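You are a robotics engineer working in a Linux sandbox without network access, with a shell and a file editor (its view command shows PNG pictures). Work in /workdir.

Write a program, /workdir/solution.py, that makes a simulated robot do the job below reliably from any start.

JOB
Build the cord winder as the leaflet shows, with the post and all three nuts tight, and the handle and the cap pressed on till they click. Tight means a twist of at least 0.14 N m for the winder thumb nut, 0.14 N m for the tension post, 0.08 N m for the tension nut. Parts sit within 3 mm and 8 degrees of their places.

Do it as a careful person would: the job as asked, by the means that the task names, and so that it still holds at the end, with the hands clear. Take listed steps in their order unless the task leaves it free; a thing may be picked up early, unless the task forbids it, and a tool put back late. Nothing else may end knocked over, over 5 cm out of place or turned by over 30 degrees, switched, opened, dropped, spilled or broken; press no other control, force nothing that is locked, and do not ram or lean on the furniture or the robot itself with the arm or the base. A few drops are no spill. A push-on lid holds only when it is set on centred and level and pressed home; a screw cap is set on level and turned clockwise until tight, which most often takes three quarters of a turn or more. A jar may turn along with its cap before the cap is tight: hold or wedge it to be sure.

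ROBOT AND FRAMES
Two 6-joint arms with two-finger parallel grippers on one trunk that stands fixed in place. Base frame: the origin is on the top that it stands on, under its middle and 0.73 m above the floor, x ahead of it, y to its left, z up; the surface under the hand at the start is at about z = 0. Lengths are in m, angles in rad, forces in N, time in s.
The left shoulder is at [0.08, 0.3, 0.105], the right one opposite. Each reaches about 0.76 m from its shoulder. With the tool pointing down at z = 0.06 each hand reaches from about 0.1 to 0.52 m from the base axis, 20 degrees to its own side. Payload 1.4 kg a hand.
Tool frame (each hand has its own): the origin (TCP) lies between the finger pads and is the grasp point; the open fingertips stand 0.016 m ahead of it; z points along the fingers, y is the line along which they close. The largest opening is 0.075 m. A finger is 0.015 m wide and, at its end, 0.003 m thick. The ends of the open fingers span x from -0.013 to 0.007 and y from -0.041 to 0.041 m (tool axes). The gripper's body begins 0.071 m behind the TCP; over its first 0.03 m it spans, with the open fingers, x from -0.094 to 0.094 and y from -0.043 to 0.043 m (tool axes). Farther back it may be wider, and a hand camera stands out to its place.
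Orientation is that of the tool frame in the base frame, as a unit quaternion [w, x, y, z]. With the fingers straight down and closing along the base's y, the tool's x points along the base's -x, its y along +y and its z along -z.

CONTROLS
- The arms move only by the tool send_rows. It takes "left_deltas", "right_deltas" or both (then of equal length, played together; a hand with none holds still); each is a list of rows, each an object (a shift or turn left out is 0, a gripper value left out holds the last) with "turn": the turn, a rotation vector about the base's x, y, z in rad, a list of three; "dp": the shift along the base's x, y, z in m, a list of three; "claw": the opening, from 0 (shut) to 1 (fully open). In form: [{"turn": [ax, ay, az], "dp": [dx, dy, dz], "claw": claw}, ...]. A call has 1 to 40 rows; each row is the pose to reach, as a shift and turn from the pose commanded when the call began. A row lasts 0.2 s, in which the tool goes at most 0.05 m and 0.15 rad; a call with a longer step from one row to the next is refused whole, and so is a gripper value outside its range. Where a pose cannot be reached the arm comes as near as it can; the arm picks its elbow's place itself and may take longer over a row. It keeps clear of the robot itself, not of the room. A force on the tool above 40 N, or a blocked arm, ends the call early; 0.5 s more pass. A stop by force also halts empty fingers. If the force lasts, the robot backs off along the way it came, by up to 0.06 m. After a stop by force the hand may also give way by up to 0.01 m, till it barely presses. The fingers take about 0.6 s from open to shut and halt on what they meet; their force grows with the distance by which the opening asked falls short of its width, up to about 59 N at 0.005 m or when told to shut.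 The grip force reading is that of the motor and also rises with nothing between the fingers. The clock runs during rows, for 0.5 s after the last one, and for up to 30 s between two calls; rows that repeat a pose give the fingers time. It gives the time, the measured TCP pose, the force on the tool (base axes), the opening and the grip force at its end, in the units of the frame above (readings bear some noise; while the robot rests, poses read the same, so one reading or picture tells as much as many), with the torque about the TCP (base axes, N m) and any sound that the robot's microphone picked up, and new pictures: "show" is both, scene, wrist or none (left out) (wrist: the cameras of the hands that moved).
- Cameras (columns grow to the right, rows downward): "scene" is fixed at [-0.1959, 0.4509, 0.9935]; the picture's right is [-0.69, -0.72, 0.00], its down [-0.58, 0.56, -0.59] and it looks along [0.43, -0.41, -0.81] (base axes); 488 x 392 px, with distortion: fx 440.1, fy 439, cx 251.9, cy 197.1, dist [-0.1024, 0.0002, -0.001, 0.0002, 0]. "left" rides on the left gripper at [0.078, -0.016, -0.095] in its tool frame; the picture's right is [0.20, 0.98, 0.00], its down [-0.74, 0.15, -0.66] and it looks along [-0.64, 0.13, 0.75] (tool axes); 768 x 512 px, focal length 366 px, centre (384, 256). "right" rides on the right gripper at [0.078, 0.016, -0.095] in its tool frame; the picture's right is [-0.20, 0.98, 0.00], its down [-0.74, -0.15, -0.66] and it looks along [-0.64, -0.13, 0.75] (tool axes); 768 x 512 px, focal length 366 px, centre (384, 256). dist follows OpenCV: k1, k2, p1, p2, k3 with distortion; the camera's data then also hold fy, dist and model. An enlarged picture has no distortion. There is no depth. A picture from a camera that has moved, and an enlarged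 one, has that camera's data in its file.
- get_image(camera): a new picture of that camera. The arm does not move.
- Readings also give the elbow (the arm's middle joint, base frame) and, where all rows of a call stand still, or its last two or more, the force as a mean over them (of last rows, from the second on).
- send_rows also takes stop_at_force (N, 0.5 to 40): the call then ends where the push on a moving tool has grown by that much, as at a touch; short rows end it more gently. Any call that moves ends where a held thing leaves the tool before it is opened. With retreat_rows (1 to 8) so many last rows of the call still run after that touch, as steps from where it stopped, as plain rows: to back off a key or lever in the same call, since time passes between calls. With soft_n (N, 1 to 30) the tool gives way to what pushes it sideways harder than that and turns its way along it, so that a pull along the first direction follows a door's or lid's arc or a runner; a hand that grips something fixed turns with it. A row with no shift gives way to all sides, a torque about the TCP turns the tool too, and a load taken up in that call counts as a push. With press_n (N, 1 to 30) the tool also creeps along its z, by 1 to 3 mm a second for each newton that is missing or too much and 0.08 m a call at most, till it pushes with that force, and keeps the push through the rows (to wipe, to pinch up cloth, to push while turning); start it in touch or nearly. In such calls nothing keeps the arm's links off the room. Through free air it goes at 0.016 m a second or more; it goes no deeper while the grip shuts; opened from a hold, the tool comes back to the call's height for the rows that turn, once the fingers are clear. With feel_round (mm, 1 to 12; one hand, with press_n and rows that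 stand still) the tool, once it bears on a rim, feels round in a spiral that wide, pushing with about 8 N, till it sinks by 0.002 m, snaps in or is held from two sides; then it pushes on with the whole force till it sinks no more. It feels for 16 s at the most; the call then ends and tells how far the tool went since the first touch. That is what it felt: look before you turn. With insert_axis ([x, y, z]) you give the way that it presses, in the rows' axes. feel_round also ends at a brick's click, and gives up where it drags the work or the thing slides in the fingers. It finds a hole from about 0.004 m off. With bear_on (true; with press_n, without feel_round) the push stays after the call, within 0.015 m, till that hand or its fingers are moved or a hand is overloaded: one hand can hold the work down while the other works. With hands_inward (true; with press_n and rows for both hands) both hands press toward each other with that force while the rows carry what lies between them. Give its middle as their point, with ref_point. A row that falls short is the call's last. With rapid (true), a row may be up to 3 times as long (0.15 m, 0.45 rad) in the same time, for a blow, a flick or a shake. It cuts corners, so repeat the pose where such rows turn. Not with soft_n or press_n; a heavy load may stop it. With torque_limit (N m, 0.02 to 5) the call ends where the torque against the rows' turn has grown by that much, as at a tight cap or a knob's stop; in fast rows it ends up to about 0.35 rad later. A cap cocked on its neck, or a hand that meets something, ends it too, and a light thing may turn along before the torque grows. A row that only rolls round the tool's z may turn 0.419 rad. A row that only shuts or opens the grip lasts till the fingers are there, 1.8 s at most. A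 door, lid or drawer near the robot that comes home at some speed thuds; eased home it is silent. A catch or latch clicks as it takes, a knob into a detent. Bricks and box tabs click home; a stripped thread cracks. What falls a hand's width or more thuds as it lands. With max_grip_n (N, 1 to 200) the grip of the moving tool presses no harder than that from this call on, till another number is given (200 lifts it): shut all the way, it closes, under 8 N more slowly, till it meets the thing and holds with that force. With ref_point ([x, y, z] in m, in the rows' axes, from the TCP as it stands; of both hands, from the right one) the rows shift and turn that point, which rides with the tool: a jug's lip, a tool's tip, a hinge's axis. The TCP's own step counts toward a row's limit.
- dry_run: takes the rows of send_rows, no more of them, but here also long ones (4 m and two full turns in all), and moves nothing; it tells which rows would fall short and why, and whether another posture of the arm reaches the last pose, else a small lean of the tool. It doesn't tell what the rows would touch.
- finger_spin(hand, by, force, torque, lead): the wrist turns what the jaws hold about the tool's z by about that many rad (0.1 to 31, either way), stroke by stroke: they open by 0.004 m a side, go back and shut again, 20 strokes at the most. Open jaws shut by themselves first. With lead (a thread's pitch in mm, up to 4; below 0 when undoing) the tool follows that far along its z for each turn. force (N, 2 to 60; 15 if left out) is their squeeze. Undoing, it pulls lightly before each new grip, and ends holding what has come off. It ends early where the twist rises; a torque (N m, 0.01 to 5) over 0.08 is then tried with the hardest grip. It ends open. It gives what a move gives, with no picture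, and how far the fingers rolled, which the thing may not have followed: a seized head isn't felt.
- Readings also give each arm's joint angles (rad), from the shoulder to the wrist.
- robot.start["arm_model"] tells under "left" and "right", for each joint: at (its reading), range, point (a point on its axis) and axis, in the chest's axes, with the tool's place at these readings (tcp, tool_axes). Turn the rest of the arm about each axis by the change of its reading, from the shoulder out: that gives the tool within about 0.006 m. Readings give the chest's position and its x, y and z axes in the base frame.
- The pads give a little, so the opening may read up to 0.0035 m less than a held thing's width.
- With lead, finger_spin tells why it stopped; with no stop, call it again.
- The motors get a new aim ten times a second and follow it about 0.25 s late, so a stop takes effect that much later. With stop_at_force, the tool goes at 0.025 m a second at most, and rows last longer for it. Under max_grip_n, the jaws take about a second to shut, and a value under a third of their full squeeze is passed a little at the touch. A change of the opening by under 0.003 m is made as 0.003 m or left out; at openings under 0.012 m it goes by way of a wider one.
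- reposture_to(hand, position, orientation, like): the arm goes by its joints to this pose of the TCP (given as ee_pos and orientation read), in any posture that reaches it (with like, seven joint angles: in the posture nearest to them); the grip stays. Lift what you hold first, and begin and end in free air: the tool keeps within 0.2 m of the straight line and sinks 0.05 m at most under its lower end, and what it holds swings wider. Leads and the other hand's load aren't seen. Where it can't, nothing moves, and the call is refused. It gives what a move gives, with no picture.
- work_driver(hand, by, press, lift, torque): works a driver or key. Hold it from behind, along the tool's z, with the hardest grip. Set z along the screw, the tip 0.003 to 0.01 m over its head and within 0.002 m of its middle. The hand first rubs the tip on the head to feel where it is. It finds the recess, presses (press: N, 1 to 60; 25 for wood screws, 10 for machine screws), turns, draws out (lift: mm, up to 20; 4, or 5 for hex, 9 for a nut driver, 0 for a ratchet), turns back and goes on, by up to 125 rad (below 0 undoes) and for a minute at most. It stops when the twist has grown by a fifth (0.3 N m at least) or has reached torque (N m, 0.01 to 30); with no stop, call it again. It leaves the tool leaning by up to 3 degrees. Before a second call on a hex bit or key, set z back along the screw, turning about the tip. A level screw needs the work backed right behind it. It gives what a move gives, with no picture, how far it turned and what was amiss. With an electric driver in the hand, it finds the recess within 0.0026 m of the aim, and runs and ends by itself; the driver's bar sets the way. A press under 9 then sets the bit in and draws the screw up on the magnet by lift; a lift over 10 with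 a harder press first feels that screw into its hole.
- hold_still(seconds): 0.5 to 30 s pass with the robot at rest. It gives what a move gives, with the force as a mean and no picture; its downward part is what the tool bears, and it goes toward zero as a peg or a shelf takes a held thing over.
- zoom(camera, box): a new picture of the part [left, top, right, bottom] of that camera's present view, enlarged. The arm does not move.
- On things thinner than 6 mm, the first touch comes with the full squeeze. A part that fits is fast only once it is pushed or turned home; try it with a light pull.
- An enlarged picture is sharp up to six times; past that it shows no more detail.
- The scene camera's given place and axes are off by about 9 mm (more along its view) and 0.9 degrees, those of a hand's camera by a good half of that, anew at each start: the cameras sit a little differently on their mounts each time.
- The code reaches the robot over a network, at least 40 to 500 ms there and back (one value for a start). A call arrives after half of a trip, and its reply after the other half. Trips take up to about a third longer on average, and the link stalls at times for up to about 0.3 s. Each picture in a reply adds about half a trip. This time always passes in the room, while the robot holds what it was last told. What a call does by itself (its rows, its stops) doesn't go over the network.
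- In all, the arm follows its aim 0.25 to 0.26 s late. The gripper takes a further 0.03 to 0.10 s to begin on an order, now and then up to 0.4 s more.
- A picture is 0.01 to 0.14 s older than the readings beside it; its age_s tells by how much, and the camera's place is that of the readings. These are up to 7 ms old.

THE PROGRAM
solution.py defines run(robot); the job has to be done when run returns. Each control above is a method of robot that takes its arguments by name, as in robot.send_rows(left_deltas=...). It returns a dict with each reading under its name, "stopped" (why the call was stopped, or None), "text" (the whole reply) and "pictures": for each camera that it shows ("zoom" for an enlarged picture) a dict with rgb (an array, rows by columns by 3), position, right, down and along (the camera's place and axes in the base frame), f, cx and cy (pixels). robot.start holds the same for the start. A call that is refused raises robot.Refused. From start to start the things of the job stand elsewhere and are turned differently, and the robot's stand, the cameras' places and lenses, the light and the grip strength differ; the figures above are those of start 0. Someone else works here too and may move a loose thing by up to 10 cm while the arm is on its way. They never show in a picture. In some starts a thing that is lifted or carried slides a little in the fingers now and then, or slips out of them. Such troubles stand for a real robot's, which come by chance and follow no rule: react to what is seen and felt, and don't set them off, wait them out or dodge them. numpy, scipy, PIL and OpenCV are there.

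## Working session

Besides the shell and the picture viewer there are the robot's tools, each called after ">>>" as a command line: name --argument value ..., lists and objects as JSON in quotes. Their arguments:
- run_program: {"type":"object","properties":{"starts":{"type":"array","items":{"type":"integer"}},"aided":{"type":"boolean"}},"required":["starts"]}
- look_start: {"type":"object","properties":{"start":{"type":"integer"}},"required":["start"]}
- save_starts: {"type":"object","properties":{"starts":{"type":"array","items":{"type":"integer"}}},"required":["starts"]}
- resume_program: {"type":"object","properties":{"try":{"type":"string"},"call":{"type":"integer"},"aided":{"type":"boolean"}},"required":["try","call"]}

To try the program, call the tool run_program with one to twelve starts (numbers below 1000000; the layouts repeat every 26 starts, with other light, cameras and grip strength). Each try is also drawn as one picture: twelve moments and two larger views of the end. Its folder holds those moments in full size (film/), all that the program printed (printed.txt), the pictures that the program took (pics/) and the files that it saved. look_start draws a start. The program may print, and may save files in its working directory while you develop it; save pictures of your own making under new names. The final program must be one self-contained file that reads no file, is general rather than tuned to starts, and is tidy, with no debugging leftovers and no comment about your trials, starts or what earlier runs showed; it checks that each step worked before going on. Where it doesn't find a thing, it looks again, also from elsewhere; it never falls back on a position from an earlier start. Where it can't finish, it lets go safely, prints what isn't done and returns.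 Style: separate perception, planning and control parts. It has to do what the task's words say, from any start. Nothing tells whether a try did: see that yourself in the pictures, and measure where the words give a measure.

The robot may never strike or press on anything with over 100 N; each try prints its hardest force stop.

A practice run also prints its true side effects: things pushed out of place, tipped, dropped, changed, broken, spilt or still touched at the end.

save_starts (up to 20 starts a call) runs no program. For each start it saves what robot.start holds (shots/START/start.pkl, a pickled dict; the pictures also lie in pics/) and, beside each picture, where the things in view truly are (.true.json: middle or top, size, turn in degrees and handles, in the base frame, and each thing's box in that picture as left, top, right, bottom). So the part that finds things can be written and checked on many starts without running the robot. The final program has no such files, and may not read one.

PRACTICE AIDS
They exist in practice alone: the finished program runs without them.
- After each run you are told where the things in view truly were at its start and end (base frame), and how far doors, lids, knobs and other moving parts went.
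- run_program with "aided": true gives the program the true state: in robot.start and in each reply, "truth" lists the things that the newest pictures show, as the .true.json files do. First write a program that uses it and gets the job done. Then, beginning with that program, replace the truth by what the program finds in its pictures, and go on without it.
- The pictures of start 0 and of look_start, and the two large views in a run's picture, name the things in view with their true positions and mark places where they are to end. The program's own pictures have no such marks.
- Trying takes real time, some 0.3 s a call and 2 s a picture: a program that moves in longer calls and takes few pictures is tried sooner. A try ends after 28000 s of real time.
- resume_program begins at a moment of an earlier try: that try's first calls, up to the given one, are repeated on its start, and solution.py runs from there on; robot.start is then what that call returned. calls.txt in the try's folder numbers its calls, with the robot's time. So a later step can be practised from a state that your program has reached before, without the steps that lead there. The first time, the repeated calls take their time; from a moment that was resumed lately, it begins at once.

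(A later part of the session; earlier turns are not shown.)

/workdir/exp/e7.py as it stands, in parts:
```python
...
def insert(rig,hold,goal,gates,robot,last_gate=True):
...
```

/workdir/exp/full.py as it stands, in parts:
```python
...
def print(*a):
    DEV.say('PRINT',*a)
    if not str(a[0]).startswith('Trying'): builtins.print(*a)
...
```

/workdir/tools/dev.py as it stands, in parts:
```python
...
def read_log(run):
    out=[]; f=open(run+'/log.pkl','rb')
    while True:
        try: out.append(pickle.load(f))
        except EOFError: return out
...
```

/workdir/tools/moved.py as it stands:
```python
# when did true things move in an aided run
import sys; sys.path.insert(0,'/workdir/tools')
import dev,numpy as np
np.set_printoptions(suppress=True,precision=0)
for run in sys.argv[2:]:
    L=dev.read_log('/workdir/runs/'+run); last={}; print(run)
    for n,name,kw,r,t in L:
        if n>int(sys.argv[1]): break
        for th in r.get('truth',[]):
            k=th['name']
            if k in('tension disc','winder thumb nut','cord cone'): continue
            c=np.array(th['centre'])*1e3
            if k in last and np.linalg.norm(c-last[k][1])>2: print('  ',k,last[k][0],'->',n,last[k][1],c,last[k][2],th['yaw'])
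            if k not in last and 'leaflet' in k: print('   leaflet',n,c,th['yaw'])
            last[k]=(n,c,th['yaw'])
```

>>> run_program --starts '[182,183,184,185,186,187,188,189,190,191,193,194]' --aided true

```text
start 182: the program ran to its end; ended at 2005 s after 1006 calls; force stops 0; side effects: none; picture: runs/034_start182/film.png
truly, at the start (base frame, m): crank wheel middle [0.36, 0.375, 0.031], turned 93.0 degrees; idler gear middle [0.113, 0.041, 0.01], turned -129.0 degrees; reel pinion middle [0.378, -0.035, 0.035], turned 163.0 degrees; drive flange middle [0.37, -0.268, 0.006], turned -70.0 degrees; reel core middle [0.147, -0.445, 0.022], turned 95.0 degrees; top flange middle [0.295, -0.6, 0.006], turned 131.0 degrees; tension disc middle [0.254, -0.345, 0.02], turned -90.0 degrees; tension disc middle [0.254, -0.41, 0.023], turned -90.0 degrees; cord guide middle [0.37, -0.472, 0.041], turned -90.0 degrees; winder thumb nut middle [0.236, -0.456, 0.019], turned -66.0 degrees; crank handle middle [0.137, 0.191, 0.009], turned -176.0 degrees; winder thumb nut middle [0.432, -0.392, 0.007], turned 179.0 degrees; tension post middle [0.192, -0.563, 0.009], turned -130.0 degrees; tension nut middle [0.19, -0.183, 0.007], turned 134.0 degrees; winder parts board middle [0.295, -0.398, 0.013], turned -90.0 degrees; cord winder leaflet middle [0.541, -0.149, 0.133], turned -86.0 degrees
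truly, at the end (base frame, m): crank wheel middle [0.278, -0.015, 0.047], turned -82.0 degrees; idler gear middle [0.28, -0.086, 0.026], turned 35.0 degrees; reel pinion middle [0.28, -0.126, 0.051], turned 163.0 degrees; drive flange middle [0.279, -0.126, 0.036], turned 43.0 degrees; reel core middle [0.279, -0.126, 0.058], turned 134.0 degrees; top flange middle [0.28, -0.126, 0.08], turned 116.0 degrees; tension disc middle [0.28, -0.188, 0.049], turned -31.0 degrees; tension disc middle [0.28, -0.188, 0.054], turned 0.0 degrees; tension spring middle [0.28, -0.188, 0.059], turned 101.0 degrees; cord guide middle [0.28, -0.232, 0.031], turned -90.0 degrees; winder thumb nut middle [0.28, -0.126, 0.094], turned -51.0 degrees; idler cap middle [0.28, -0.085, 0.042], turned -116.0 degrees; crank handle middle [0.273, 0.024, 0.072], turned 126.0 degrees; winder thumb nut middle [0.28, -0.025, 0.062], turned -180.0 degrees; tension post middle [0.28, -0.188, 0.041], turned -178.0 degrees; tension nut middle [0.28, -0.188, 0.073], turned 119.0 degrees
The cord winder is built.
cpu 79 mem 220

start 183: the program ran to its end; ended at 1868 s after 953 calls; force stops 0; side effects: none; picture: runs/034_start183/film.png
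truly, at the start (base frame, m): idler gear middle [0.333, 0.093, 0.01], turned 161.0 degrees; reel pinion middle [0.206, -0.173, 0.035], turned -104.0 degrees; drive flange middle [0.312, 0.058, 0.013], turned -89.0 degrees; reel core middle [0.57, -0.46, 0.022], turned -1.0 degrees; top flange middle [0.346, -0.311, 0.006], turned 0.0 degrees; tension disc middle [0.494, -0.276, 0.02], turned -45.0 degrees; tension disc middle [0.54, -0.322, 0.023], turned -45.0 degrees; tension spring middle [0.564, -0.107, 0.007], turned 134.0 degrees; cord guide middle [0.666, -0.284, 0.041], turned -45.0 degrees; winder thumb nut middle [0.442, -0.408, 0.007], turned 175.0 degrees; crank handle middle [0.188, 0.127, 0.009], turned -146.0 degrees; winder thumb nut middle [0.247, -0.227, 0.007], turned 170.0 degrees; tension post middle [0.695, -0.231, 0.009], turned -49.0 degrees; tension nut middle [0.679, -0.129, 0.007], turned -86.0 degrees; winder parts board middle [0.56, -0.285, 0.013], turned -45.0 degrees; cord winder leaflet middle [0.53, 0.126, 0.133], turned -45.0 degrees
truly, at the end (base frame, m): crank wheel middle [0.279, -0.024, 0.047], turned -45.0 degrees; idler gear middle [0.33, -0.074, 0.026], turned -123.0 degrees; reel pinion middle [0.358, -0.103, 0.051], turned -171.0 degrees; drive flange middle [0.358, -0.104, 0.036], turned -51.0 degrees; reel core middle [0.358, -0.104, 0.058], turned 43.0 degrees; top flange middle [0.357, -0.104, 0.08], turned 60.0 degrees; tension disc middle [0.401, -0.147, 0.049], turned 130.0 degrees; tension disc middle [0.402, -0.147, 0.054], turned -19.0 degrees; tension spring middle [0.401, -0.148, 0.059], turned 151.0 degrees; cord guide middle [0.433, -0.179, 0.031], turned -44.0 degrees; winder thumb nut middle [0.286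, -0.032, 0.062], turned -114.0 degrees; idler cap middle [0.329, -0.075, 0.042], turned -176.0 degrees; crank handle middle [0.252, 0.003, 0.072], turned 145.0 degrees; winder thumb nut middle [0.358, -0.103, 0.094], turned 84.0 degrees; tension post middle [0.402, -0.147, 0.041], turned -158.0 degrees; tension nut middle [0.402, -0.147, 0.073], turned -55.0 degrees
The cord winder is built.
cpu 72 mem 213

start 184: the program ran to its end; ended at 2038 s after 1032 calls; force stops 0; side effects: none; picture: runs/034_start184/film.png
truly, at the start (base frame, m): crank wheel middle [0.219, -0.128, 0.031], turned 126.0 degrees; idler gear middle [0.153, 0.041, 0.01], turned 90.0 degrees; reel pinion middle [0.249, 0.091, 0.035], turned -19.0 degrees; drive flange middle [0.316, -0.272, 0.006], turned -110.0 degrees; reel core middle [0.31, -0.174, 0.022], turned -77.0 degrees; top flange middle [0.357, -0.512, 0.006], turned 11.0 degrees; tension disc middle [0.494, -0.276, 0.02], turned -45.0 degrees; tension disc middle [0.54, -0.322, 0.023], turned -45.0 degrees; tension spring middle [0.41, -0.155, 0.021], turned -19.0 degrees; cord guide middle [0.666, -0.284, 0.041], turned -45.0 degrees; winder thumb nut middle [0.617, -0.454, 0.007], turned -46.0 degrees; idler cap middle [0.1, -0.005, 0.006], turned -77.0 degrees; crank handle middle [0.085, -0.071, 0.009], turned -133.0 degrees; winder thumb nut middle [0.348, -0.332, 0.007], turned -28.0 degrees; tension post middle [0.714, -0.215, 0.009], turned -142.0 degrees; tension nut middle [0.532, -0.515, 0.007], turned 51.0 degrees
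truly, at the end (base frame, m): crank wheel middle [0.279, -0.024, 0.047], turned -47.0 degrees; idler gear middle [0.329, -0.075, 0.026], turned -106.0 degrees; reel pinion middle [0.357, -0.103, 0.051], turned -48.0 degrees; drive flange middle [0.357, -0.103, 0.036], turned 13.0 degrees; reel core middle [0.357, -0.103, 0.058], turned -123.0 degrees; top flange middle [0.357, -0.104, 0.08], turned 117.0 degrees; tension disc middle [0.401, -0.147, 0.049], turned -16.0 degrees; tension disc middle [0.402, -0.147, 0.054], turned -15.0 degrees; tension spring middle [0.401, -0.147, 0.059], turned 26.0 degrees; cord guide middle [0.433, -0.178, 0.031], turned -45.0 degrees; winder thumb nut middle [0.286, -0.032, 0.062], turned 18.0 degrees; idler cap middle [0.329, -0.075, 0.042], turned -50.0 degrees; crank handle middle [0.252, 0.004, 0.072], turned 60.0 degrees; winder thumb nut middle [0.358, -0.103, 0.094], turned -1.0 degrees; tension post middle [0.402, -0.147, 0.041], turned -120.0 degrees; tension nut middle [0.402, -0.147, 0.073], turned 107.0 degrees
The cord winder is built.
cpu 74 mem 229

start 185: the program ran to its end; ended at 1953 s after 1075 calls; force stops 0; side effects: none; picture: runs/034_start185/film.png
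truly, at the start (base frame, m): crank wheel middle [0.103, 0.128, 0.031], turned 107.0 degrees; idler gear middle [0.173, -0.13, 0.01], turned 106.0 degrees; reel pinion middle [0.295, -0.032, 0.035], turned 18.0 degrees; drive flange middle [0.293, -0.38, 0.006], turned 142.0 degrees; reel core middle [0.504, -0.306, 0.022], turned 123.0 degrees; top flange middle [0.412, -0.577, 0.006], turned 71.0 degrees; tension disc middle [0.494, -0.418, 0.02], turned -45.0 degrees; tension disc middle [0.54, -0.464, 0.023], turned -45.0 degrees; cord guide middle [0.666, -0.426, 0.041], turned -45.0 degrees; winder thumb nut middle [0.168, -0.294, 0.007], turned -103.0 degrees; idler cap middle [-0.048, -0.181, 0.006], turned -170.0 degrees; crank handle middle [0.16, -0.224, 0.009], turned -92.0 degrees; winder thumb nut middle [0.305, -0.3, 0.007], turned -148.0 degrees; tension post middle [0.454, -0.434, 0.021], turned -2.0 degrees; tension nut middle [0.635, -0.274, 0.007], turned 155.0 degrees; cord winder leaflet middle [0.528, -0.032, 0.133], turned -45.0 degrees
truly, at the end (base frame, m): crank wheel middle [0.278, -0.167, 0.047], turned -40.0 degrees; idler gear middle [0.329, -0.216, 0.026], turned 104.0 degrees; reel pinion middle [0.358, -0.245, 0.051], turned -38.0 degrees; drive flange middle [0.358, -0.244, 0.036], turned 79.0 degrees; reel core middle [0.357, -0.244, 0.058], turned 141.0 degrees; top flange middle [0.358, -0.244, 0.08], turned -21.0 degrees; tension disc middle [0.401, -0.288, 0.049], turned 119.0 degrees; tension disc middle [0.401, -0.289, 0.054], turned -16.0 degrees; tension spring middle [0.401, -0.289, 0.059], turned 167.0 degrees; cord guide middle [0.432, -0.32, 0.031], turned 135.0 degrees; winder thumb nut middle [0.358, -0.245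, 0.094], turned 165.0 degrees; idler cap middle [0.329, -0.216, 0.042], turned 101.0 degrees; crank handle middle [0.249, -0.141, 0.072], turned -87.0 degrees; winder thumb nut middle [0.286, -0.173, 0.062], turned -115.0 degrees; tension post middle [0.402, -0.288, 0.041], turned -127.0 degrees; tension nut middle [0.402, -0.288, 0.073], turned 159.0 degrees
The cord winder is built.
cpu 107 mem 239

start 186: the program ran to its end; ended at 2601 s after 1341 calls; force stops 0; side effects: none; picture: runs/034_start186/film.png
truly, at the start (base frame, m): crank wheel middle [0.252, 0.383, 0.031], turned 65.0 degrees; idler gear middle [0.439, 0.475, 0.01], turned 138.0 degrees; reel pinion middle [0.137, 0.162, 0.035], turned -167.0 degrees; drive flange middle [0.25, 0.145, 0.021], turned 152.0 degrees; reel core middle [0.128, 0.082, 0.022], turned 178.0 degrees; top flange middle [0.257, -0.285, 0.006], turned 102.0 degrees; tension disc middle [0.254, -0.095, 0.02], turned -90.0 degrees; tension disc middle [0.254, -0.16, 0.023], turned -90.0 degrees; tension spring middle [0.424, -0.102, 0.007], turned 77.0 degrees; cord guide middle [0.37, -0.222, 0.041], turned -90.0 degrees; winder thumb nut middle [0.409, -0.021, 0.007], turned -179.0 degrees; idler cap middle [0.194, 0.22, 0.006], turned 131.0 degrees; crank handle middle [0.346, 0.441, 0.009], turned -169.0 degrees; winder thumb nut middle [0.111, -0.004, 0.007], turned -37.0 degrees; tension post middle [0.124, -0.228, 0.009], turned -87.0 degrees; tension nut middle [0.121, -0.179, 0.007], turned 168.0 degrees
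truly, at the end (base frame, m): crank wheel middle [0.28, 0.235, 0.047], turned -91.0 degrees; idler gear middle [0.28, 0.164, 0.026], turned -99.0 degrees; reel pinion middle [0.28, 0.124, 0.051], turned 151.0 degrees; drive flange middle [0.279, 0.125, 0.036], turned -149.0 degrees; reel core middle [0.28, 0.125, 0.058], turned 147.0 degrees; top flange middle [0.279, 0.125, 0.08], turned -47.0 degrees; tension disc middle [0.28, 0.062, 0.049], turned 74.0 degrees; tension disc middle [0.28, 0.062, 0.054], turned 74.0 degrees; tension spring middle [0.28, 0.061, 0.059], turned 119.0 degrees; cord guide middle [0.28, 0.018, 0.031], turned -90.0 degrees; winder thumb nut middle [0.28, 0.225, 0.062], turned -151.0 degrees; crank handle middle [0.281, 0.275, 0.072], turned -118.0 degrees; winder thumb nut middle [0.28, 0.124, 0.094], turned -8.0 degrees; tension post middle [0.28, 0.062, 0.041], turned 161.0 degrees; tension nut middle [0.28, 0.062, 0.073], turned -174.0 degrees; winder parts board middle [0.295, -0.148, 0.013], turned -90.0 degrees
The cord winder is built.
cpu 106 mem 237

start 187: the program ran to its end; ended at 2183 s after 1092 calls; force stops 0; side effects: none; picture: runs/034_start187/film.png
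truly, at the start (base frame, m): crank wheel middle [0.508, 0.08, 0.031], turned -153.0 degrees; idler gear middle [0.093, -0.112, 0.01], turned -144.0 degrees; reel pinion middle [0.225, -0.123, 0.035], turned 146.0 degrees; drive flange middle [0.418, -0.695, 0.006], turned -14.0 degrees; reel core middle [0.5, -0.67, 0.022], turned 164.0 degrees; top flange middle [0.406, -0.446, 0.014], turned -125.0 degrees; tension disc middle [0.304, -0.495, 0.02], turned -90.0 degrees; tension disc middle [0.304, -0.56, 0.023], turned -90.0 degrees; cord guide middle [0.42, -0.622, 0.041], turned -90.0 degrees; winder thumb nut middle [0.41, -0.53, 0.019], turned 37.0 degrees; idler cap middle [0.189, 0.04, 0.006], turned -4.0 degrees; crank handle middle [0.291, -0.033, 0.009], turned 56.0 degrees; winder thumb nut middle [0.244, -0.493, 0.019], turned -133.0 degrees; tension post middle [0.326, -0.312, 0.023], turned 105.0 degrees; tension nut middle [0.338, -0.679, 0.007], turned -118.0 degrees; winder parts board middle [0.345, -0.548, 0.013], turned -90.0 degrees
truly, at the end (base frame, m): crank wheel middle [0.333, -0.165, 0.047], turned -107.0 degrees; idler gear middle [0.33, -0.236, 0.026], turned -37.0 degrees; reel pinion middle [0.33, -0.276, 0.051], turned 46.0 degrees; drive flange middle [0.33, -0.276, 0.036], turned -17.0 degrees; reel core middle [0.33, -0.276, 0.058], turned 165.0 degrees; top flange middle [0.33, -0.276, 0.08], turned -35.0 degrees; tension disc middle [0.33, -0.338, 0.049], turned -78.0 degrees; tension disc middle [0.33, -0.338, 0.054], turned -50.0 degrees; tension spring middle [0.33, -0.338, 0.059], turned -11.0 degrees; cord guide middle [0.33, -0.382, 0.031], turned -90.0 degrees; winder thumb nut middle [0.33, -0.175, 0.062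], turned 92.0 degrees; idler cap middle [0.33, -0.235, 0.042], turned -60.0 degrees; crank handle middle [0.345, -0.128, 0.072], turned 145.0 degrees; winder thumb nut middle [0.33, -0.276, 0.094], turned -17.0 degrees; tension post middle [0.33, -0.338, 0.041], turned -136.0 degrees; tension nut middle [0.33, -0.338, 0.073], turned 61.0 degrees
The cord winder is built.
cpu 101 mem 223

start 188: the program ran to its end; ended at 1947 s after 1062 calls; force stops 0; side effects: none; picture: runs/034_start188/film.png
truly, at the start (base frame, m): crank wheel middle [0.058, 0.137, 0.031], turned 179.0 degrees; idler gear middle [0.163, 0.036, 0.01], turned 123.0 degrees; reel pinion middle [0.25, 0.203, 0.035], turned -5.0 degrees; drive flange middle [0.435, -0.124, 0.02], turned -148.0 degrees; reel core middle [0.396, -0.04, 0.022], turned -11.0 degrees; top flange middle [0.641, -0.484, 0.006], turned -5.0 degrees; tension disc middle [0.494, -0.276, 0.02], turned -45.0 degrees; tension disc middle [0.54, -0.322, 0.023], turned -45.0 degrees; cord guide middle [0.666, -0.284, 0.041], turned -45.0 degrees; winder thumb nut middle [0.54, -0.474, 0.007], turned 80.0 degrees; idler cap middle [0.231, 0.104, 0.006], turned -1.0 degrees; crank handle middle [0.233, -0.066, 0.009], turned 154.0 degrees; winder thumb nut middle [0.689, -0.359, 0.007], turned -27.0 degrees; tension post middle [0.4, -0.251, 0.009], turned -157.0 degrees; tension nut middle [0.178, -0.191, 0.007], turned -156.0 degrees; winder parts board middle [0.56, -0.285, 0.013], turned -45.0 degrees
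truly, at the end (base frame, m): crank wheel middle [0.279, -0.025, 0.047], turned -43.0 degrees; idler gear middle [0.329, -0.074, 0.026], turned 72.0 degrees; reel pinion middle [0.358, -0.103, 0.051], turned -77.0 degrees; drive flange middle [0.358, -0.102, 0.036], turned 162.0 degrees; reel core middle [0.357, -0.103, 0.058], turned -24.0 degrees; top flange middle [0.358, -0.102, 0.08], turned 41.0 degrees; tension disc middle [0.402, -0.147, 0.049], turned 145.0 degrees; tension disc middle [0.402, -0.147, 0.054], turned 145.0 degrees; tension spring middle [0.402, -0.146, 0.059], turned 11.0 degrees; cord guide middle [0.433, -0.179, 0.031], turned -45.0 degrees; winder thumb nut middle [0.358, -0.103, 0.094], turned 7.0 degrees; idler cap middle [0.329, -0.075, 0.042], turned -30.0 degrees; crank handle middle [0.25, 0.002, 0.072], turned -170.0 degrees; winder thumb nut middle [0.286, -0.032, 0.062], turned 8.0 degrees; tension post middle [0.402, -0.147, 0.041], turned -84.0 degrees; tension nut middle [0.402, -0.147, 0.073], turned 10.0 degrees
The cord winder is built.
cpu 87 mem 219

start 189: the program ran to its end; ended at 2084 s after 1167 calls; force stops 0; side effects: none; picture: runs/034_start189/film.png
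truly, at the start (base frame, m): crank wheel middle [0.446, -0.05, 0.031], turned -137.0 degrees; idler gear middle [0.161, 0.059, 0.01], turned -82.0 degrees; reel pinion middle [0.314, 0.075, 0.035], turned 172.0 degrees; drive flange middle [0.523, -0.459, 0.006], turned -98.0 degrees; reel core middle [0.569, -0.177, 0.022], turned 73.0 degrees; top flange middle [0.395, -0.249, 0.006], turned 95.0 degrees; tension disc middle [0.527, -0.292, 0.02], turned -53.0 degrees; tension disc middle [0.566, -0.344, 0.023], turned -53.0 degrees; tension spring middle [0.38, -0.327, 0.007], turned 138.0 degrees; cord guide middle [0.696, -0.323, 0.041], turned -53.0 degrees; winder thumb nut middle [0.491, -0.116, 0.007], turned 173.0 degrees; idler cap middle [0.266, 0.103, 0.006], turned -155.0 degrees; crank handle middle [0.119, 0.122, 0.009], turned -63.0 degrees; winder thumb nut middle [0.34, -0.299, 0.007], turned 158.0 degrees; tension post middle [0.391, -0.128, 0.023], turned 27.0 degrees; tension nut middle [0.266, -0.15, 0.007], turned -62.0 degrees
truly, at the end (base frame, m): crank wheel middle [0.279, -0.025, 0.047], turned -42.0 degrees; idler gear middle [0.329, -0.074, 0.026], turned 88.0 degrees; reel pinion middle [0.357, -0.103, 0.051], turned 166.0 degrees; drive flange middle [0.357, -0.103, 0.036], turned -14.0 degrees; reel core middle [0.357, -0.103, 0.058], turned 92.0 degrees; top flange middle [0.357, -0.102, 0.08], turned 111.0 degrees; tension disc middle [0.402, -0.147, 0.049], turned 119.0 degrees; tension disc middle [0.402, -0.147, 0.054], turned -19.0 degrees; tension spring middle [0.401, -0.147, 0.059], turned 156.0 degrees; cord guide middle [0.432, -0.178, 0.031], turned -45.0 degrees; winder thumb nut middle [0.358, -0.103, 0.094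], turned 31.0 degrees; idler cap middle [0.329, -0.075, 0.042], turned 22.0 degrees; crank handle middle [0.249, 0.001, 0.072], turned 95.0 degrees; winder thumb nut middle [0.286, -0.032, 0.062], turned -158.0 degrees; tension post middle [0.402, -0.147, 0.041], turned -103.0 degrees; tension nut middle [0.402, -0.147, 0.073], turned 84.0 degrees
The cord winder is built.
cpu 90 mem 225

start 190: the program ran to its end; ended at 2435 s after 1127 calls; force stops 0; side effects: stock cone white tipped; stock cone white was pushed out of place; picture: runs/034_start190/film.png
truly, at the start (base frame, m): crank wheel middle [0.196, 0.145, 0.031], turned -91.0 degrees; idler gear middle [0.443, 0.298, 0.01], turned 120.0 degrees; reel pinion middle [0.442, 0.171, 0.035], turned -73.0 degrees; drive flange middle [0.238, -0.147, 0.017], turned 169.0 degrees; reel core middle [0.367, 0.213, 0.036], turned 112.0 degrees; top flange middle [0.448, 0.093, 0.006], turned 120.0 degrees; tension disc middle [0.321, -0.116, 0.02], turned -99.0 degrees; tension disc middle [0.31, -0.18, 0.023], turned -99.0 degrees; cord guide middle [0.415, -0.26, 0.041], turned -99.0 degrees; winder thumb nut middle [0.154, -0.161, 0.007], turned 40.0 degrees; idler cap middle [0.152, 0.236, 0.006], turned -44.0 degrees; crank handle middle [0.358, 0.427, 0.009], turned -55.0 degrees; winder thumb nut middle [0.387, -0.312, 0.01], turned 165.0 degrees; tension post middle [0.434, -0.306, 0.009], turned -107.0 degrees; tension nut middle [0.112, 0.118, 0.007], turned -38.0 degrees; winder parts board middle [0.353, -0.174, 0.013], turned -99.0 degrees
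truly, at the end (base frame, m): crank wheel middle [0.33, 0.235, 0.047], turned -89.0 degrees; idler gear middle [0.33, 0.164, 0.026], turned -63.0 degrees; drive flange middle [0.331, 0.125, 0.036], turned -90.0 degrees; top flange middle [0.33, 0.125, 0.08], turned 107.0 degrees; tension disc middle [0.33, 0.062, 0.049], turned -87.0 degrees; tension disc middle [0.33, 0.062, 0.054], turned 73.0 degrees; tension spring middle [0.33, 0.063, 0.059], turned -6.0 degrees; cord guide middle [0.33, 0.018, 0.031], turned -90.0 degrees; winder thumb nut middle [0.33, 0.225, 0.062], turned -107.0 degrees; idler cap middle [0.33, 0.165, 0.042], turned 15.0 degrees; crank handle middle [0.329, 0.275, 0.072], turned -138.0 degrees; winder thumb nut middle [0.33, 0.124, 0.094], turned 74.0 degrees; tension post middle [0.33, 0.062, 0.041], turned -142.0 degrees; tension nut middle [0.33, 0.062, 0.073], turned -172.0 degrees; winder parts board middle [0.353, -0.174, 0.013], turned -99.0 degrees; cord winder leaflet middle [0.611, 0.15, 0.133], turned -88.0 degrees
The cord winder is built.
cpu 127 mem 233

start 191: the program ran to its end; ended at 2011 s after 997 calls; force stops 0; side effects: none; picture: runs/034_start191/film.png
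truly, at the start (base frame, m): crank wheel middle [0.323, 0.26, 0.031], turned -113.0 degrees; idler gear middle [0.167, 0.113, 0.01], turned -22.0 degrees; reel pinion middle [0.108, -0.06, 0.035], turned -118.0 degrees; drive flange middle [0.167, -0.236, 0.006], turned -87.0 degrees; reel core middle [0.198, -0.578, 0.017], turned 83.0 degrees; top flange middle [0.481, -0.416, 0.006], turned -31.0 degrees; tension disc middle [0.211, -0.384, 0.02], turned -95.0 degrees; cord guide middle [0.314, -0.521, 0.041], turned -95.0 degrees; idler cap middle [0.277, 0.147, 0.006], turned 147.0 degrees; crank handle middle [0.329, 0.111, 0.009], turned 13.0 degrees; winder thumb nut middle [0.347, -0.092, 0.007], turned -128.0 degrees; tension post middle [0.356, -0.132, 0.009], turned 37.0 degrees; tension nut middle [0.281, -0.146, 0.021], turned -95.0 degrees; cord winder leaflet middle [0.551, -0.123, 0.133], turned -92.0 degrees; winder parts board middle [0.247, -0.44, 0.013], turned -95.0 degrees; cord cone middle [0.6, -0.43, 0.083], turned -90.0 degrees
truly, at the end (base frame, m): crank wheel middle [0.28, -0.015, 0.047], turned -91.0 degrees; idler gear middle [0.28, -0.086, 0.026], turned -64.0 degrees; reel pinion middle [0.28, -0.126, 0.051], turned 150.0 degrees; drive flange middle [0.28, -0.126, 0.036], turned 89.0 degrees; reel core middle [0.279, -0.126, 0.058], turned -24.0 degrees; top flange middle [0.279, -0.126, 0.08], turned 30.0 degrees; tension disc middle [0.28, -0.188, 0.049], turned -179.0 degrees; tension disc middle [0.28, -0.188, 0.054], turned -8.0 degrees; tension spring middle [0.281, -0.188, 0.059], turned -52.0 degrees; cord guide middle [0.28, -0.232, 0.031], turned -90.0 degrees; winder thumb nut middle [0.28, -0.025, 0.062],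 turned 39.0 degrees; idler cap middle [0.28, -0.085, 0.042], turned -35.0 degrees; crank handle middle [0.281, 0.025, 0.072], turned -164.0 degrees; winder thumb nut middle [0.28, -0.126, 0.094], turned -19.0 degrees; tension post middle [0.28, -0.188, 0.041], turned -69.0 degrees; tension nut middle [0.28, -0.188, 0.073], turned -7.0 degrees
The cord winder is built.
cpu 78 mem 234

start 193: the program ran to its end; ended at 2016 s after 1070 calls; force stops 0; side effects: none; picture: runs/034_start193/film.png
truly, at the start (base frame, m): crank wheel middle [0.262, 0.19, 0.031], turned 157.0 degrees; idler gear middle [0.15, -0.209, 0.01], turned 5.0 degrees; reel pinion middle [-0.038, 0.148, 0.035], turned 157.0 degrees; drive flange middle [0.441, -0.022, 0.006], turned 122.0 degrees; reel core middle [0.36, -0.351, 0.022], turned 36.0 degrees; top flange middle [0.693, -0.372, 0.006], turned -133.0 degrees; tension disc middle [0.494, -0.276, 0.02], turned -45.0 degrees; tension disc middle [0.54, -0.322, 0.023], turned -45.0 degrees; tension spring middle [0.427, -0.26, 0.007], turned 117.0 degrees; cord guide middle [0.666, -0.284, 0.041], turned -45.0 degrees; winder thumb nut middle [0.475, -0.192, 0.007], turned 31.0 degrees; idler cap middle [0.132, 0.086, 0.006], turned 106.0 degrees; crank handle middle [0.204, -0.119, 0.009], turned 58.0 degrees; winder thumb nut middle [0.31, -0.177, 0.007], turned -85.0 degrees; tension post middle [0.512, -0.141, 0.009], turned -175.0 degrees; tension nut middle [0.365, -0.416, 0.007], turned -90.0 degrees
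truly, at the end (base frame, m): crank wheel middle [0.276, -0.033, 0.047], turned 5.0 degrees; idler gear middle [0.329, -0.074, 0.026], turned 147.0 degrees; reel pinion middle [0.358, -0.103, 0.051], turned -21.0 degrees; drive flange middle [0.358, -0.103, 0.036], turned 98.0 degrees; reel core middle [0.358, -0.103, 0.058], turned 99.0 degrees; top flange middle [0.358, -0.103, 0.08], turned -104.0 degrees; tension disc middle [0.402, -0.147, 0.049], turned 134.0 degrees; tension disc middle [0.402, -0.147, 0.054], turned 134.0 degrees; tension spring middle [0.401, -0.147, 0.059], turned -56.0 degrees; cord guide middle [0.433, -0.178, 0.031], turned -45.0 degrees; winder thumb nut middle [0.358, -0.103, 0.094], turned 119.0 degrees; idler cap middle [0.329, -0.075, 0.042], turned 68.0 degrees; crank handle middle [0.237, -0.036, 0.072], turned -177.0 degrees; winder thumb nut middle [0.286, -0.032, 0.062], turned 112.0 degrees; tension post middle [0.402, -0.147, 0.041], turned -82.0 degrees; tension nut middle [0.402, -0.147, 0.073], turned -48.0 degrees
The cord winder is built.
cpu 87 mem 222

start 194: the program ran to its end; ended at 2068 s after 1103 calls; force stops 0; side effects: none; picture: runs/034_start194/film.png
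truly, at the start (base frame, m): crank wheel middle [0.241, 0.193, 0.031], turned -24.0 degrees; idler gear middle [0.123, -0.126, 0.01], turned -49.0 degrees; reel pinion middle [0.376, -0.056, 0.035], turned 116.0 degrees; drive flange middle [0.449, -0.35, 0.006], turned 79.0 degrees; reel core middle [0.337, -0.312, 0.036], turned 142.0 degrees; top flange middle [0.266, -0.398, 0.009], turned -119.0 degrees; tension disc middle [0.304, -0.495, 0.02], turned -90.0 degrees; tension disc middle [0.304, -0.56, 0.023], turned -90.0 degrees; cord guide middle [0.42, -0.622, 0.041], turned -90.0 degrees; winder thumb nut middle [0.419, -0.657, 0.007], turned 141.0 degrees; idler cap middle [0.333, 0.204, 0.006], turned -75.0 degrees; crank handle middle [0.552, 0.065, 0.009], turned -2.0 degrees; winder thumb nut middle [0.195, -0.538, 0.007], turned -179.0 degrees; tension post middle [0.333, -0.708, 0.009], turned -39.0 degrees; tension nut middle [0.563, -0.547, 0.007], turned -165.0 degrees; winder parts board middle [0.345, -0.548, 0.013], turned -90.0 degrees
truly, at the end (base frame, m): crank wheel middle [0.33, -0.165, 0.047], turned -90.0 degrees; idler gear middle [0.33, -0.236, 0.026], turned 66.0 degrees; drive flange middle [0.33, -0.276, 0.036], turned 82.0 degrees; reel core middle [0.33, -0.275, 0.058], turned 46.0 degrees; top flange middle [0.33, -0.275, 0.08], turned -42.0 degrees; tension disc middle [0.33, -0.338, 0.049], turned 102.0 degrees; tension disc middle [0.33, -0.338, 0.054], turned 131.0 degrees; tension spring middle [0.331, -0.338, 0.059], turned -2.0 degrees; cord guide middle [0.33, -0.382, 0.031], turned -90.0 degrees; winder thumb nut middle [0.33, -0.175, 0.062], turned -118.0 degrees; idler cap middle [0.33, -0.235, 0.042],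 turned 164.0 degrees; crank handle middle [0.33, -0.125, 0.072], turned -86.0 degrees; winder thumb nut middle [0.33, -0.276, 0.094], turned -98.0 degrees; tension post middle [0.33, -0.338, 0.041], turned -126.0 degrees; tension nut middle [0.33, -0.338, 0.073], turned 165.0 degrees; winder parts board middle [0.346, -0.548, 0.013], turned -90.0 degrees
The cord winder is built.
cpu 90 mem 221
```

```bash
cd /workdir && grep -E "PRINT|weeded" runs/034*/log.txt | grep -v "is built" | cut -c10-150; python tools/moved.py 100 $(ls runs | grep 034_) 2>&1 | grep -E "\->" | head
```

```text
start185/log.txt: 131   weeded reel core [ 508.5 -306.    21.8]
start185/log.txt: 131   weeded reel core [ 449.4 -447.2   29.1]
start185/log.txt: 682 PRINT Trying again, as the tension post is not where it was
start186/log.txt: 671 PRINT Trying again, as the right arm was stopped: out of reach
start186/log.txt: 687 PRINT Trying again, as the left arm was stopped: out of reach
start186/log.txt: 710 PRINT Trying again, as the right arm was stopped: out of reach
start186/log.txt: 740 PRINT Trying again, as the right arm was stopped: stopped in row 8 (right hand): the held thing left the tool; the comm
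start189/log.txt: 249 PRINT Trying again, as the left arm was stopped: stopped in row 5 (left hand): the held thing left the tool; the comman
start189/log.txt: 269 PRINT Trying again, as the crank handle is not where it was
start194/log.txt: 279 PRINT Trying again, as the crank handle is not where it was
start194/log.txt: 407 PRINT Trying again, as the thumb nut is not where it was
   reel pinion 92 -> 93 [ 206. -173.   35.] [ 207. -180.   71.] -104.0 -104.0
   reel pinion 93 -> 94 [ 207. -180.   71.] [ 358. -102.  143.] -104.0 180.0
   reel pinion 96 -> 97 [ 358. -102.  143.] [ 358. -103.  137.] 180.0 -180.0
   reel pinion 97 -> 98 [ 358. -103.  137.] [ 357. -104.  132.] -180.0 180.0
   crank wheel 3 -> 4 [323. 260.  31.] [375. 285.  31.] -113.0 -111.0
```

```bash
cd /workdir; ls runs/034_start190 | head -20; python tools/moved.py 1200 034_start190 | grep -i cone
```

```text
calls.txt
film
film.png
log.pkl
log.txt
pics
printed.txt
solution.py
```

```bash
cd /workdir; cat tools/moved.py; cat tools/rp.py; cat tools/L.sh
```

```text
# when did true things move in an aided run
import sys; sys.path.insert(0,'/workdir/tools')
import dev,numpy as np
np.set_printoptions(suppress=True,precision=0)
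for run in sys.argv[2:]:
    L=dev.read_log('/workdir/runs/'+run); last={}; print(run)
    for n,name,kw,r,t in L:
        if n>int(sys.argv[1]): break
        for th in r.get('truth',[]):
            k=th['name']
            if k in('tension disc','winder thumb nut','cord cone'): continue
            c=np.array(th['centre'])*1e3
            if k in last and np.linalg.norm(c-last[k][1])>2: print('  ',k,last[k][0],'->',n,last[k][1],c,last[k][2],th['yaw'])
            if k not in last and 'leaflet' in k: print('   leaflet',n,c,th['yaw'])
            last[k]=(n,c,th['yaw'])
# replay helpers
import sys; sys.path.insert(0,'/workdir/tools')
import dev,numpy as np,glob,pickle,time
dev.one_thread()
np.set_printoptions(suppress=True,linewidth=200,precision=1)
dev.load_src(globals())
class _D:
    def __getattr__(s,k): return lambda *a,**kw:None
DEV=_D()
KBN={k.name:k for k in KIT}
class Replay:
    def __init__(s,run):
        s.run=run if '/' in run else '/workdir/runs/'+run; s.L=dev.read_log(s.run); s.F=dev.pic_files(s.run)
        s.start=s.L[0][3]
        for p in s.start['pictures'].values(): p['rgb']=np.zeros((512,768,3),np.uint8)
        s.views={n:kw for n,name,kw,r,t in s.L if name=='note:view'}
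        s.calls={n:(name,kw,r) for n,name,kw,r,t in s.L if not name.startswith('note')}
    def notes(s,tag): return [(n,kw) for n,name,kw,r,t in s.L if name=='note:'+tag]
    def last_view(s,n,side=None): return max(m for m,v in s.views.items() if m<=n and side in(None,v['side']))
    def arm(s,n,side=None,errors=None):
        v=s.views[s.last_view(n,side)]; A=TrueArm(v['side'],s.start); A.set_errors(v['errors'] if errors is None else errors); A.mount=v['mount']; return A
    def things(s,n):
        return [Thing(KBN[k].mesh,T.astype(float),KBN[k]) if k in KBN else Thing(globals()[k],T.astype(float)) for k,T in s.views[s.last_view(n)]['things']]
    def pic(s,n):
        cam=next(iter(s.calls[n][2]['pictures'])); p=dict(s.calls[n][2]['pictures'][cam]); p['rgb']=cv2.imread(s.F[n,cam])[:,:,::-1].copy(); return Picture(p)
    def view(s,n,errors=None):
        n=s.last_view(n); v=s.views[n]; return View(s.arm(n,errors=errors),v['q'],v['lag'],v['gap'],s.pic(n))
    def hand(s,n,side):
        A=s.arm(n,side); return A.hand(A.kinematics.from_reply(s.calls[n][2]))
def name_of(t): return t.kind.name if t.kind else next(n for n,m in globals().items() if m is t.mesh)
#!/bin/bash
grep -v "riddle\| search \|stroke\|twist \|colour\|board sup" /workdir/runs/$1/log.txt | tr -s ' ' | awk "\$1>=$2 && \$1<=$3" | cut -c1-${W:-160}
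```

View /workdir/runs/034_start190/film.png

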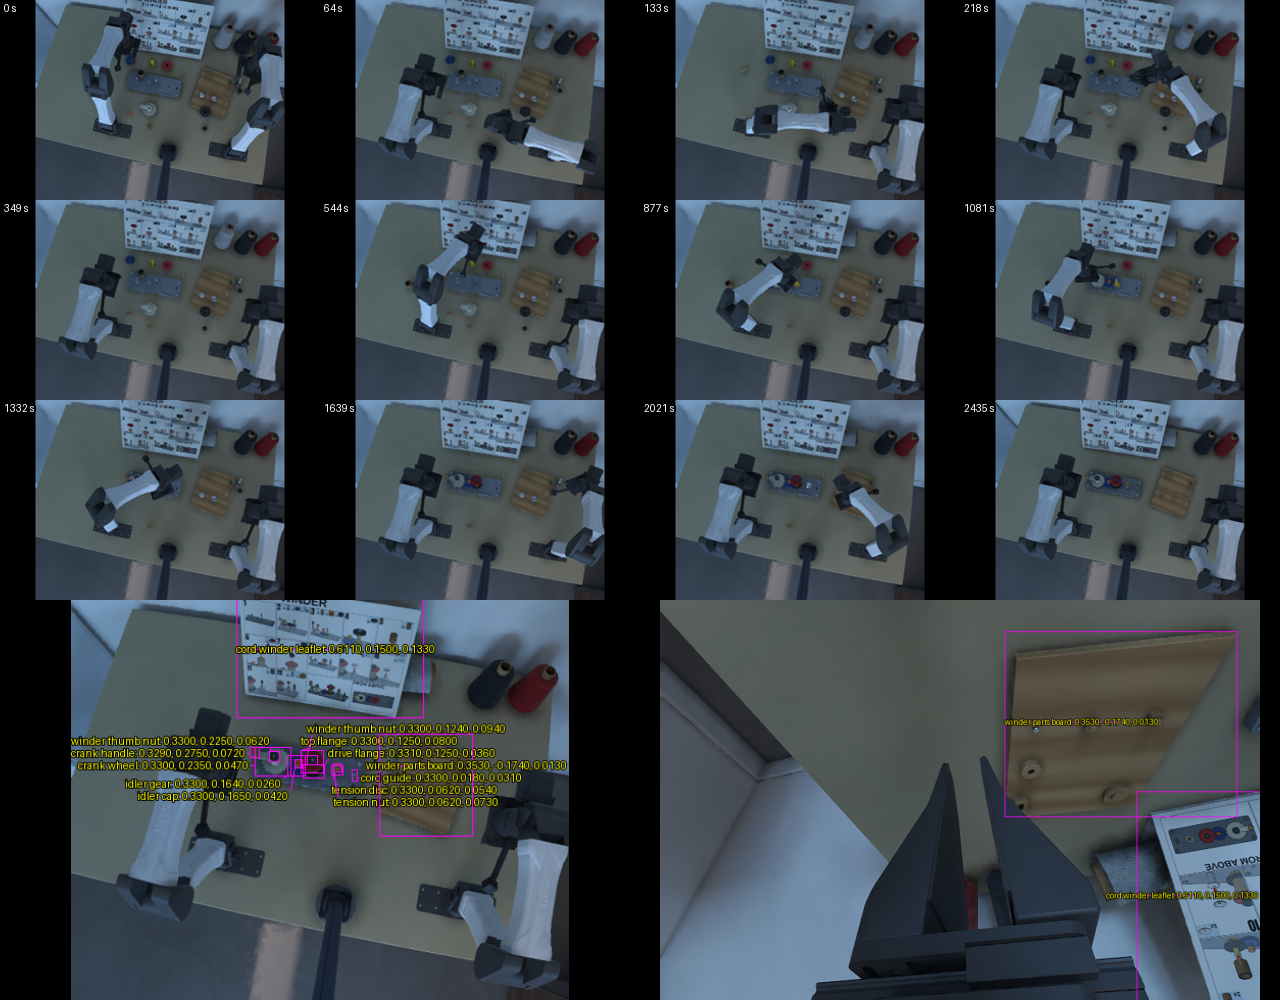

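```bash
cd /workdir; cat > /tmp/c190.py <<'E'
import sys; sys.path.insert(0,'/workdir/tools')
import dev,numpy as np
np.set_printoptions(suppress=True,precision=0)
L=dev.read_log('/workdir/runs/034_start190'); seen=[]
for n,name,kw,r,t in L:
    for th in r.get('truth',[]):
        if 'cone' in th['name']:
            c=np.array(th['centre'])*1e3
            hit=[s for s in seen if np.linalg.norm(s[1]-c)<2]
            if hit: hit[0][2]=n
            else: seen.append([n,c,n,th])
for s in seen: print(s[0],s[2],s[1],s[3].get('size'))
E
python /tmp/c190.py; cat runs/034_start190/printed.txt | tail -20
```

```text
110 113 [ 650. -180.   83.] [0.095, 0.095, 0.165]
122 122 [ 654. -178.   84.] [0.095, 0.095, 0.165]
126 160 [ 655. -410.   83.] [0.095, 0.095, 0.165]
132 174 [ 640. -295.   83.] [0.095, 0.095, 0.165]
151 151 [ 656. -162.   88.] [0.095, 0.095, 0.165]
175 950 [628. -62.  42.] [0.095, 0.095, 0.165]
The cord winder is built.
cpu 127 mem 233
```

```bash
cd /workdir; W=200 tools/L.sh 034_start190 100 180
```

```text
 100 reject thumb nut [512.6 332. 16.5] tilt 81 sup 0.53 vis 0.80 [0. 0.34 0.06] rest
 101 found idler gear [442.1 302.4 9.7] tilt 0 sup 0.82 vis 1.00 [0.8 1. 0. ] rest
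 102 found crank handle [356.1 431.9 7.9] tilt 89 sup 0.63 vis 0.93 [1. 1. 0.1] rest
 107 reject drive flange [ 238.5 -142. 16.1] tilt 24 sup 0.71 vis 1.00 [0.24 0.92 0. ] rest
 107 reject drive flange [ 238.4 -142.2 16.6] tilt 24 sup 0.68 vis 1.00 [0.24 0.92 0. ] lean
 116 found thumb nut [ 155.4 -155.8 6.5] tilt 1 sup 0.70 vis 1.00 [0.7 1. 0. ] rest
 117 found tension nut [112.3 123.2 6. ] tilt 1 sup 0.69 vis 1.00 [0.7 1. 0. ] rest
 121 found tension post [ 434.7 -302.2 8.8] tilt 90 sup 0.37 vis 1.00 [0.78 0.96 0. ] rest
 127 reject drive flange [ 593.7 -270.3 36.9] tilt 84 sup 0.47 vis 1.00 [0. 0.06 0.39] rest
 134 reject drive flange [ 616.1 -326.8 37.3] tilt 96 sup 0.49 vis 1.00 [0.39 0.21 0.47] rest
 144 reject drive flange [ 240.8 -143.5 13.5] tilt 155 sup 0.45 vis 1.00 [0.2 1. 0. ] lean
 160 reject drive flange [ 594.4 -268.6 38.1] tilt 84 sup 0.49 vis 1.00 [0. 0.07 0.41] rest
```

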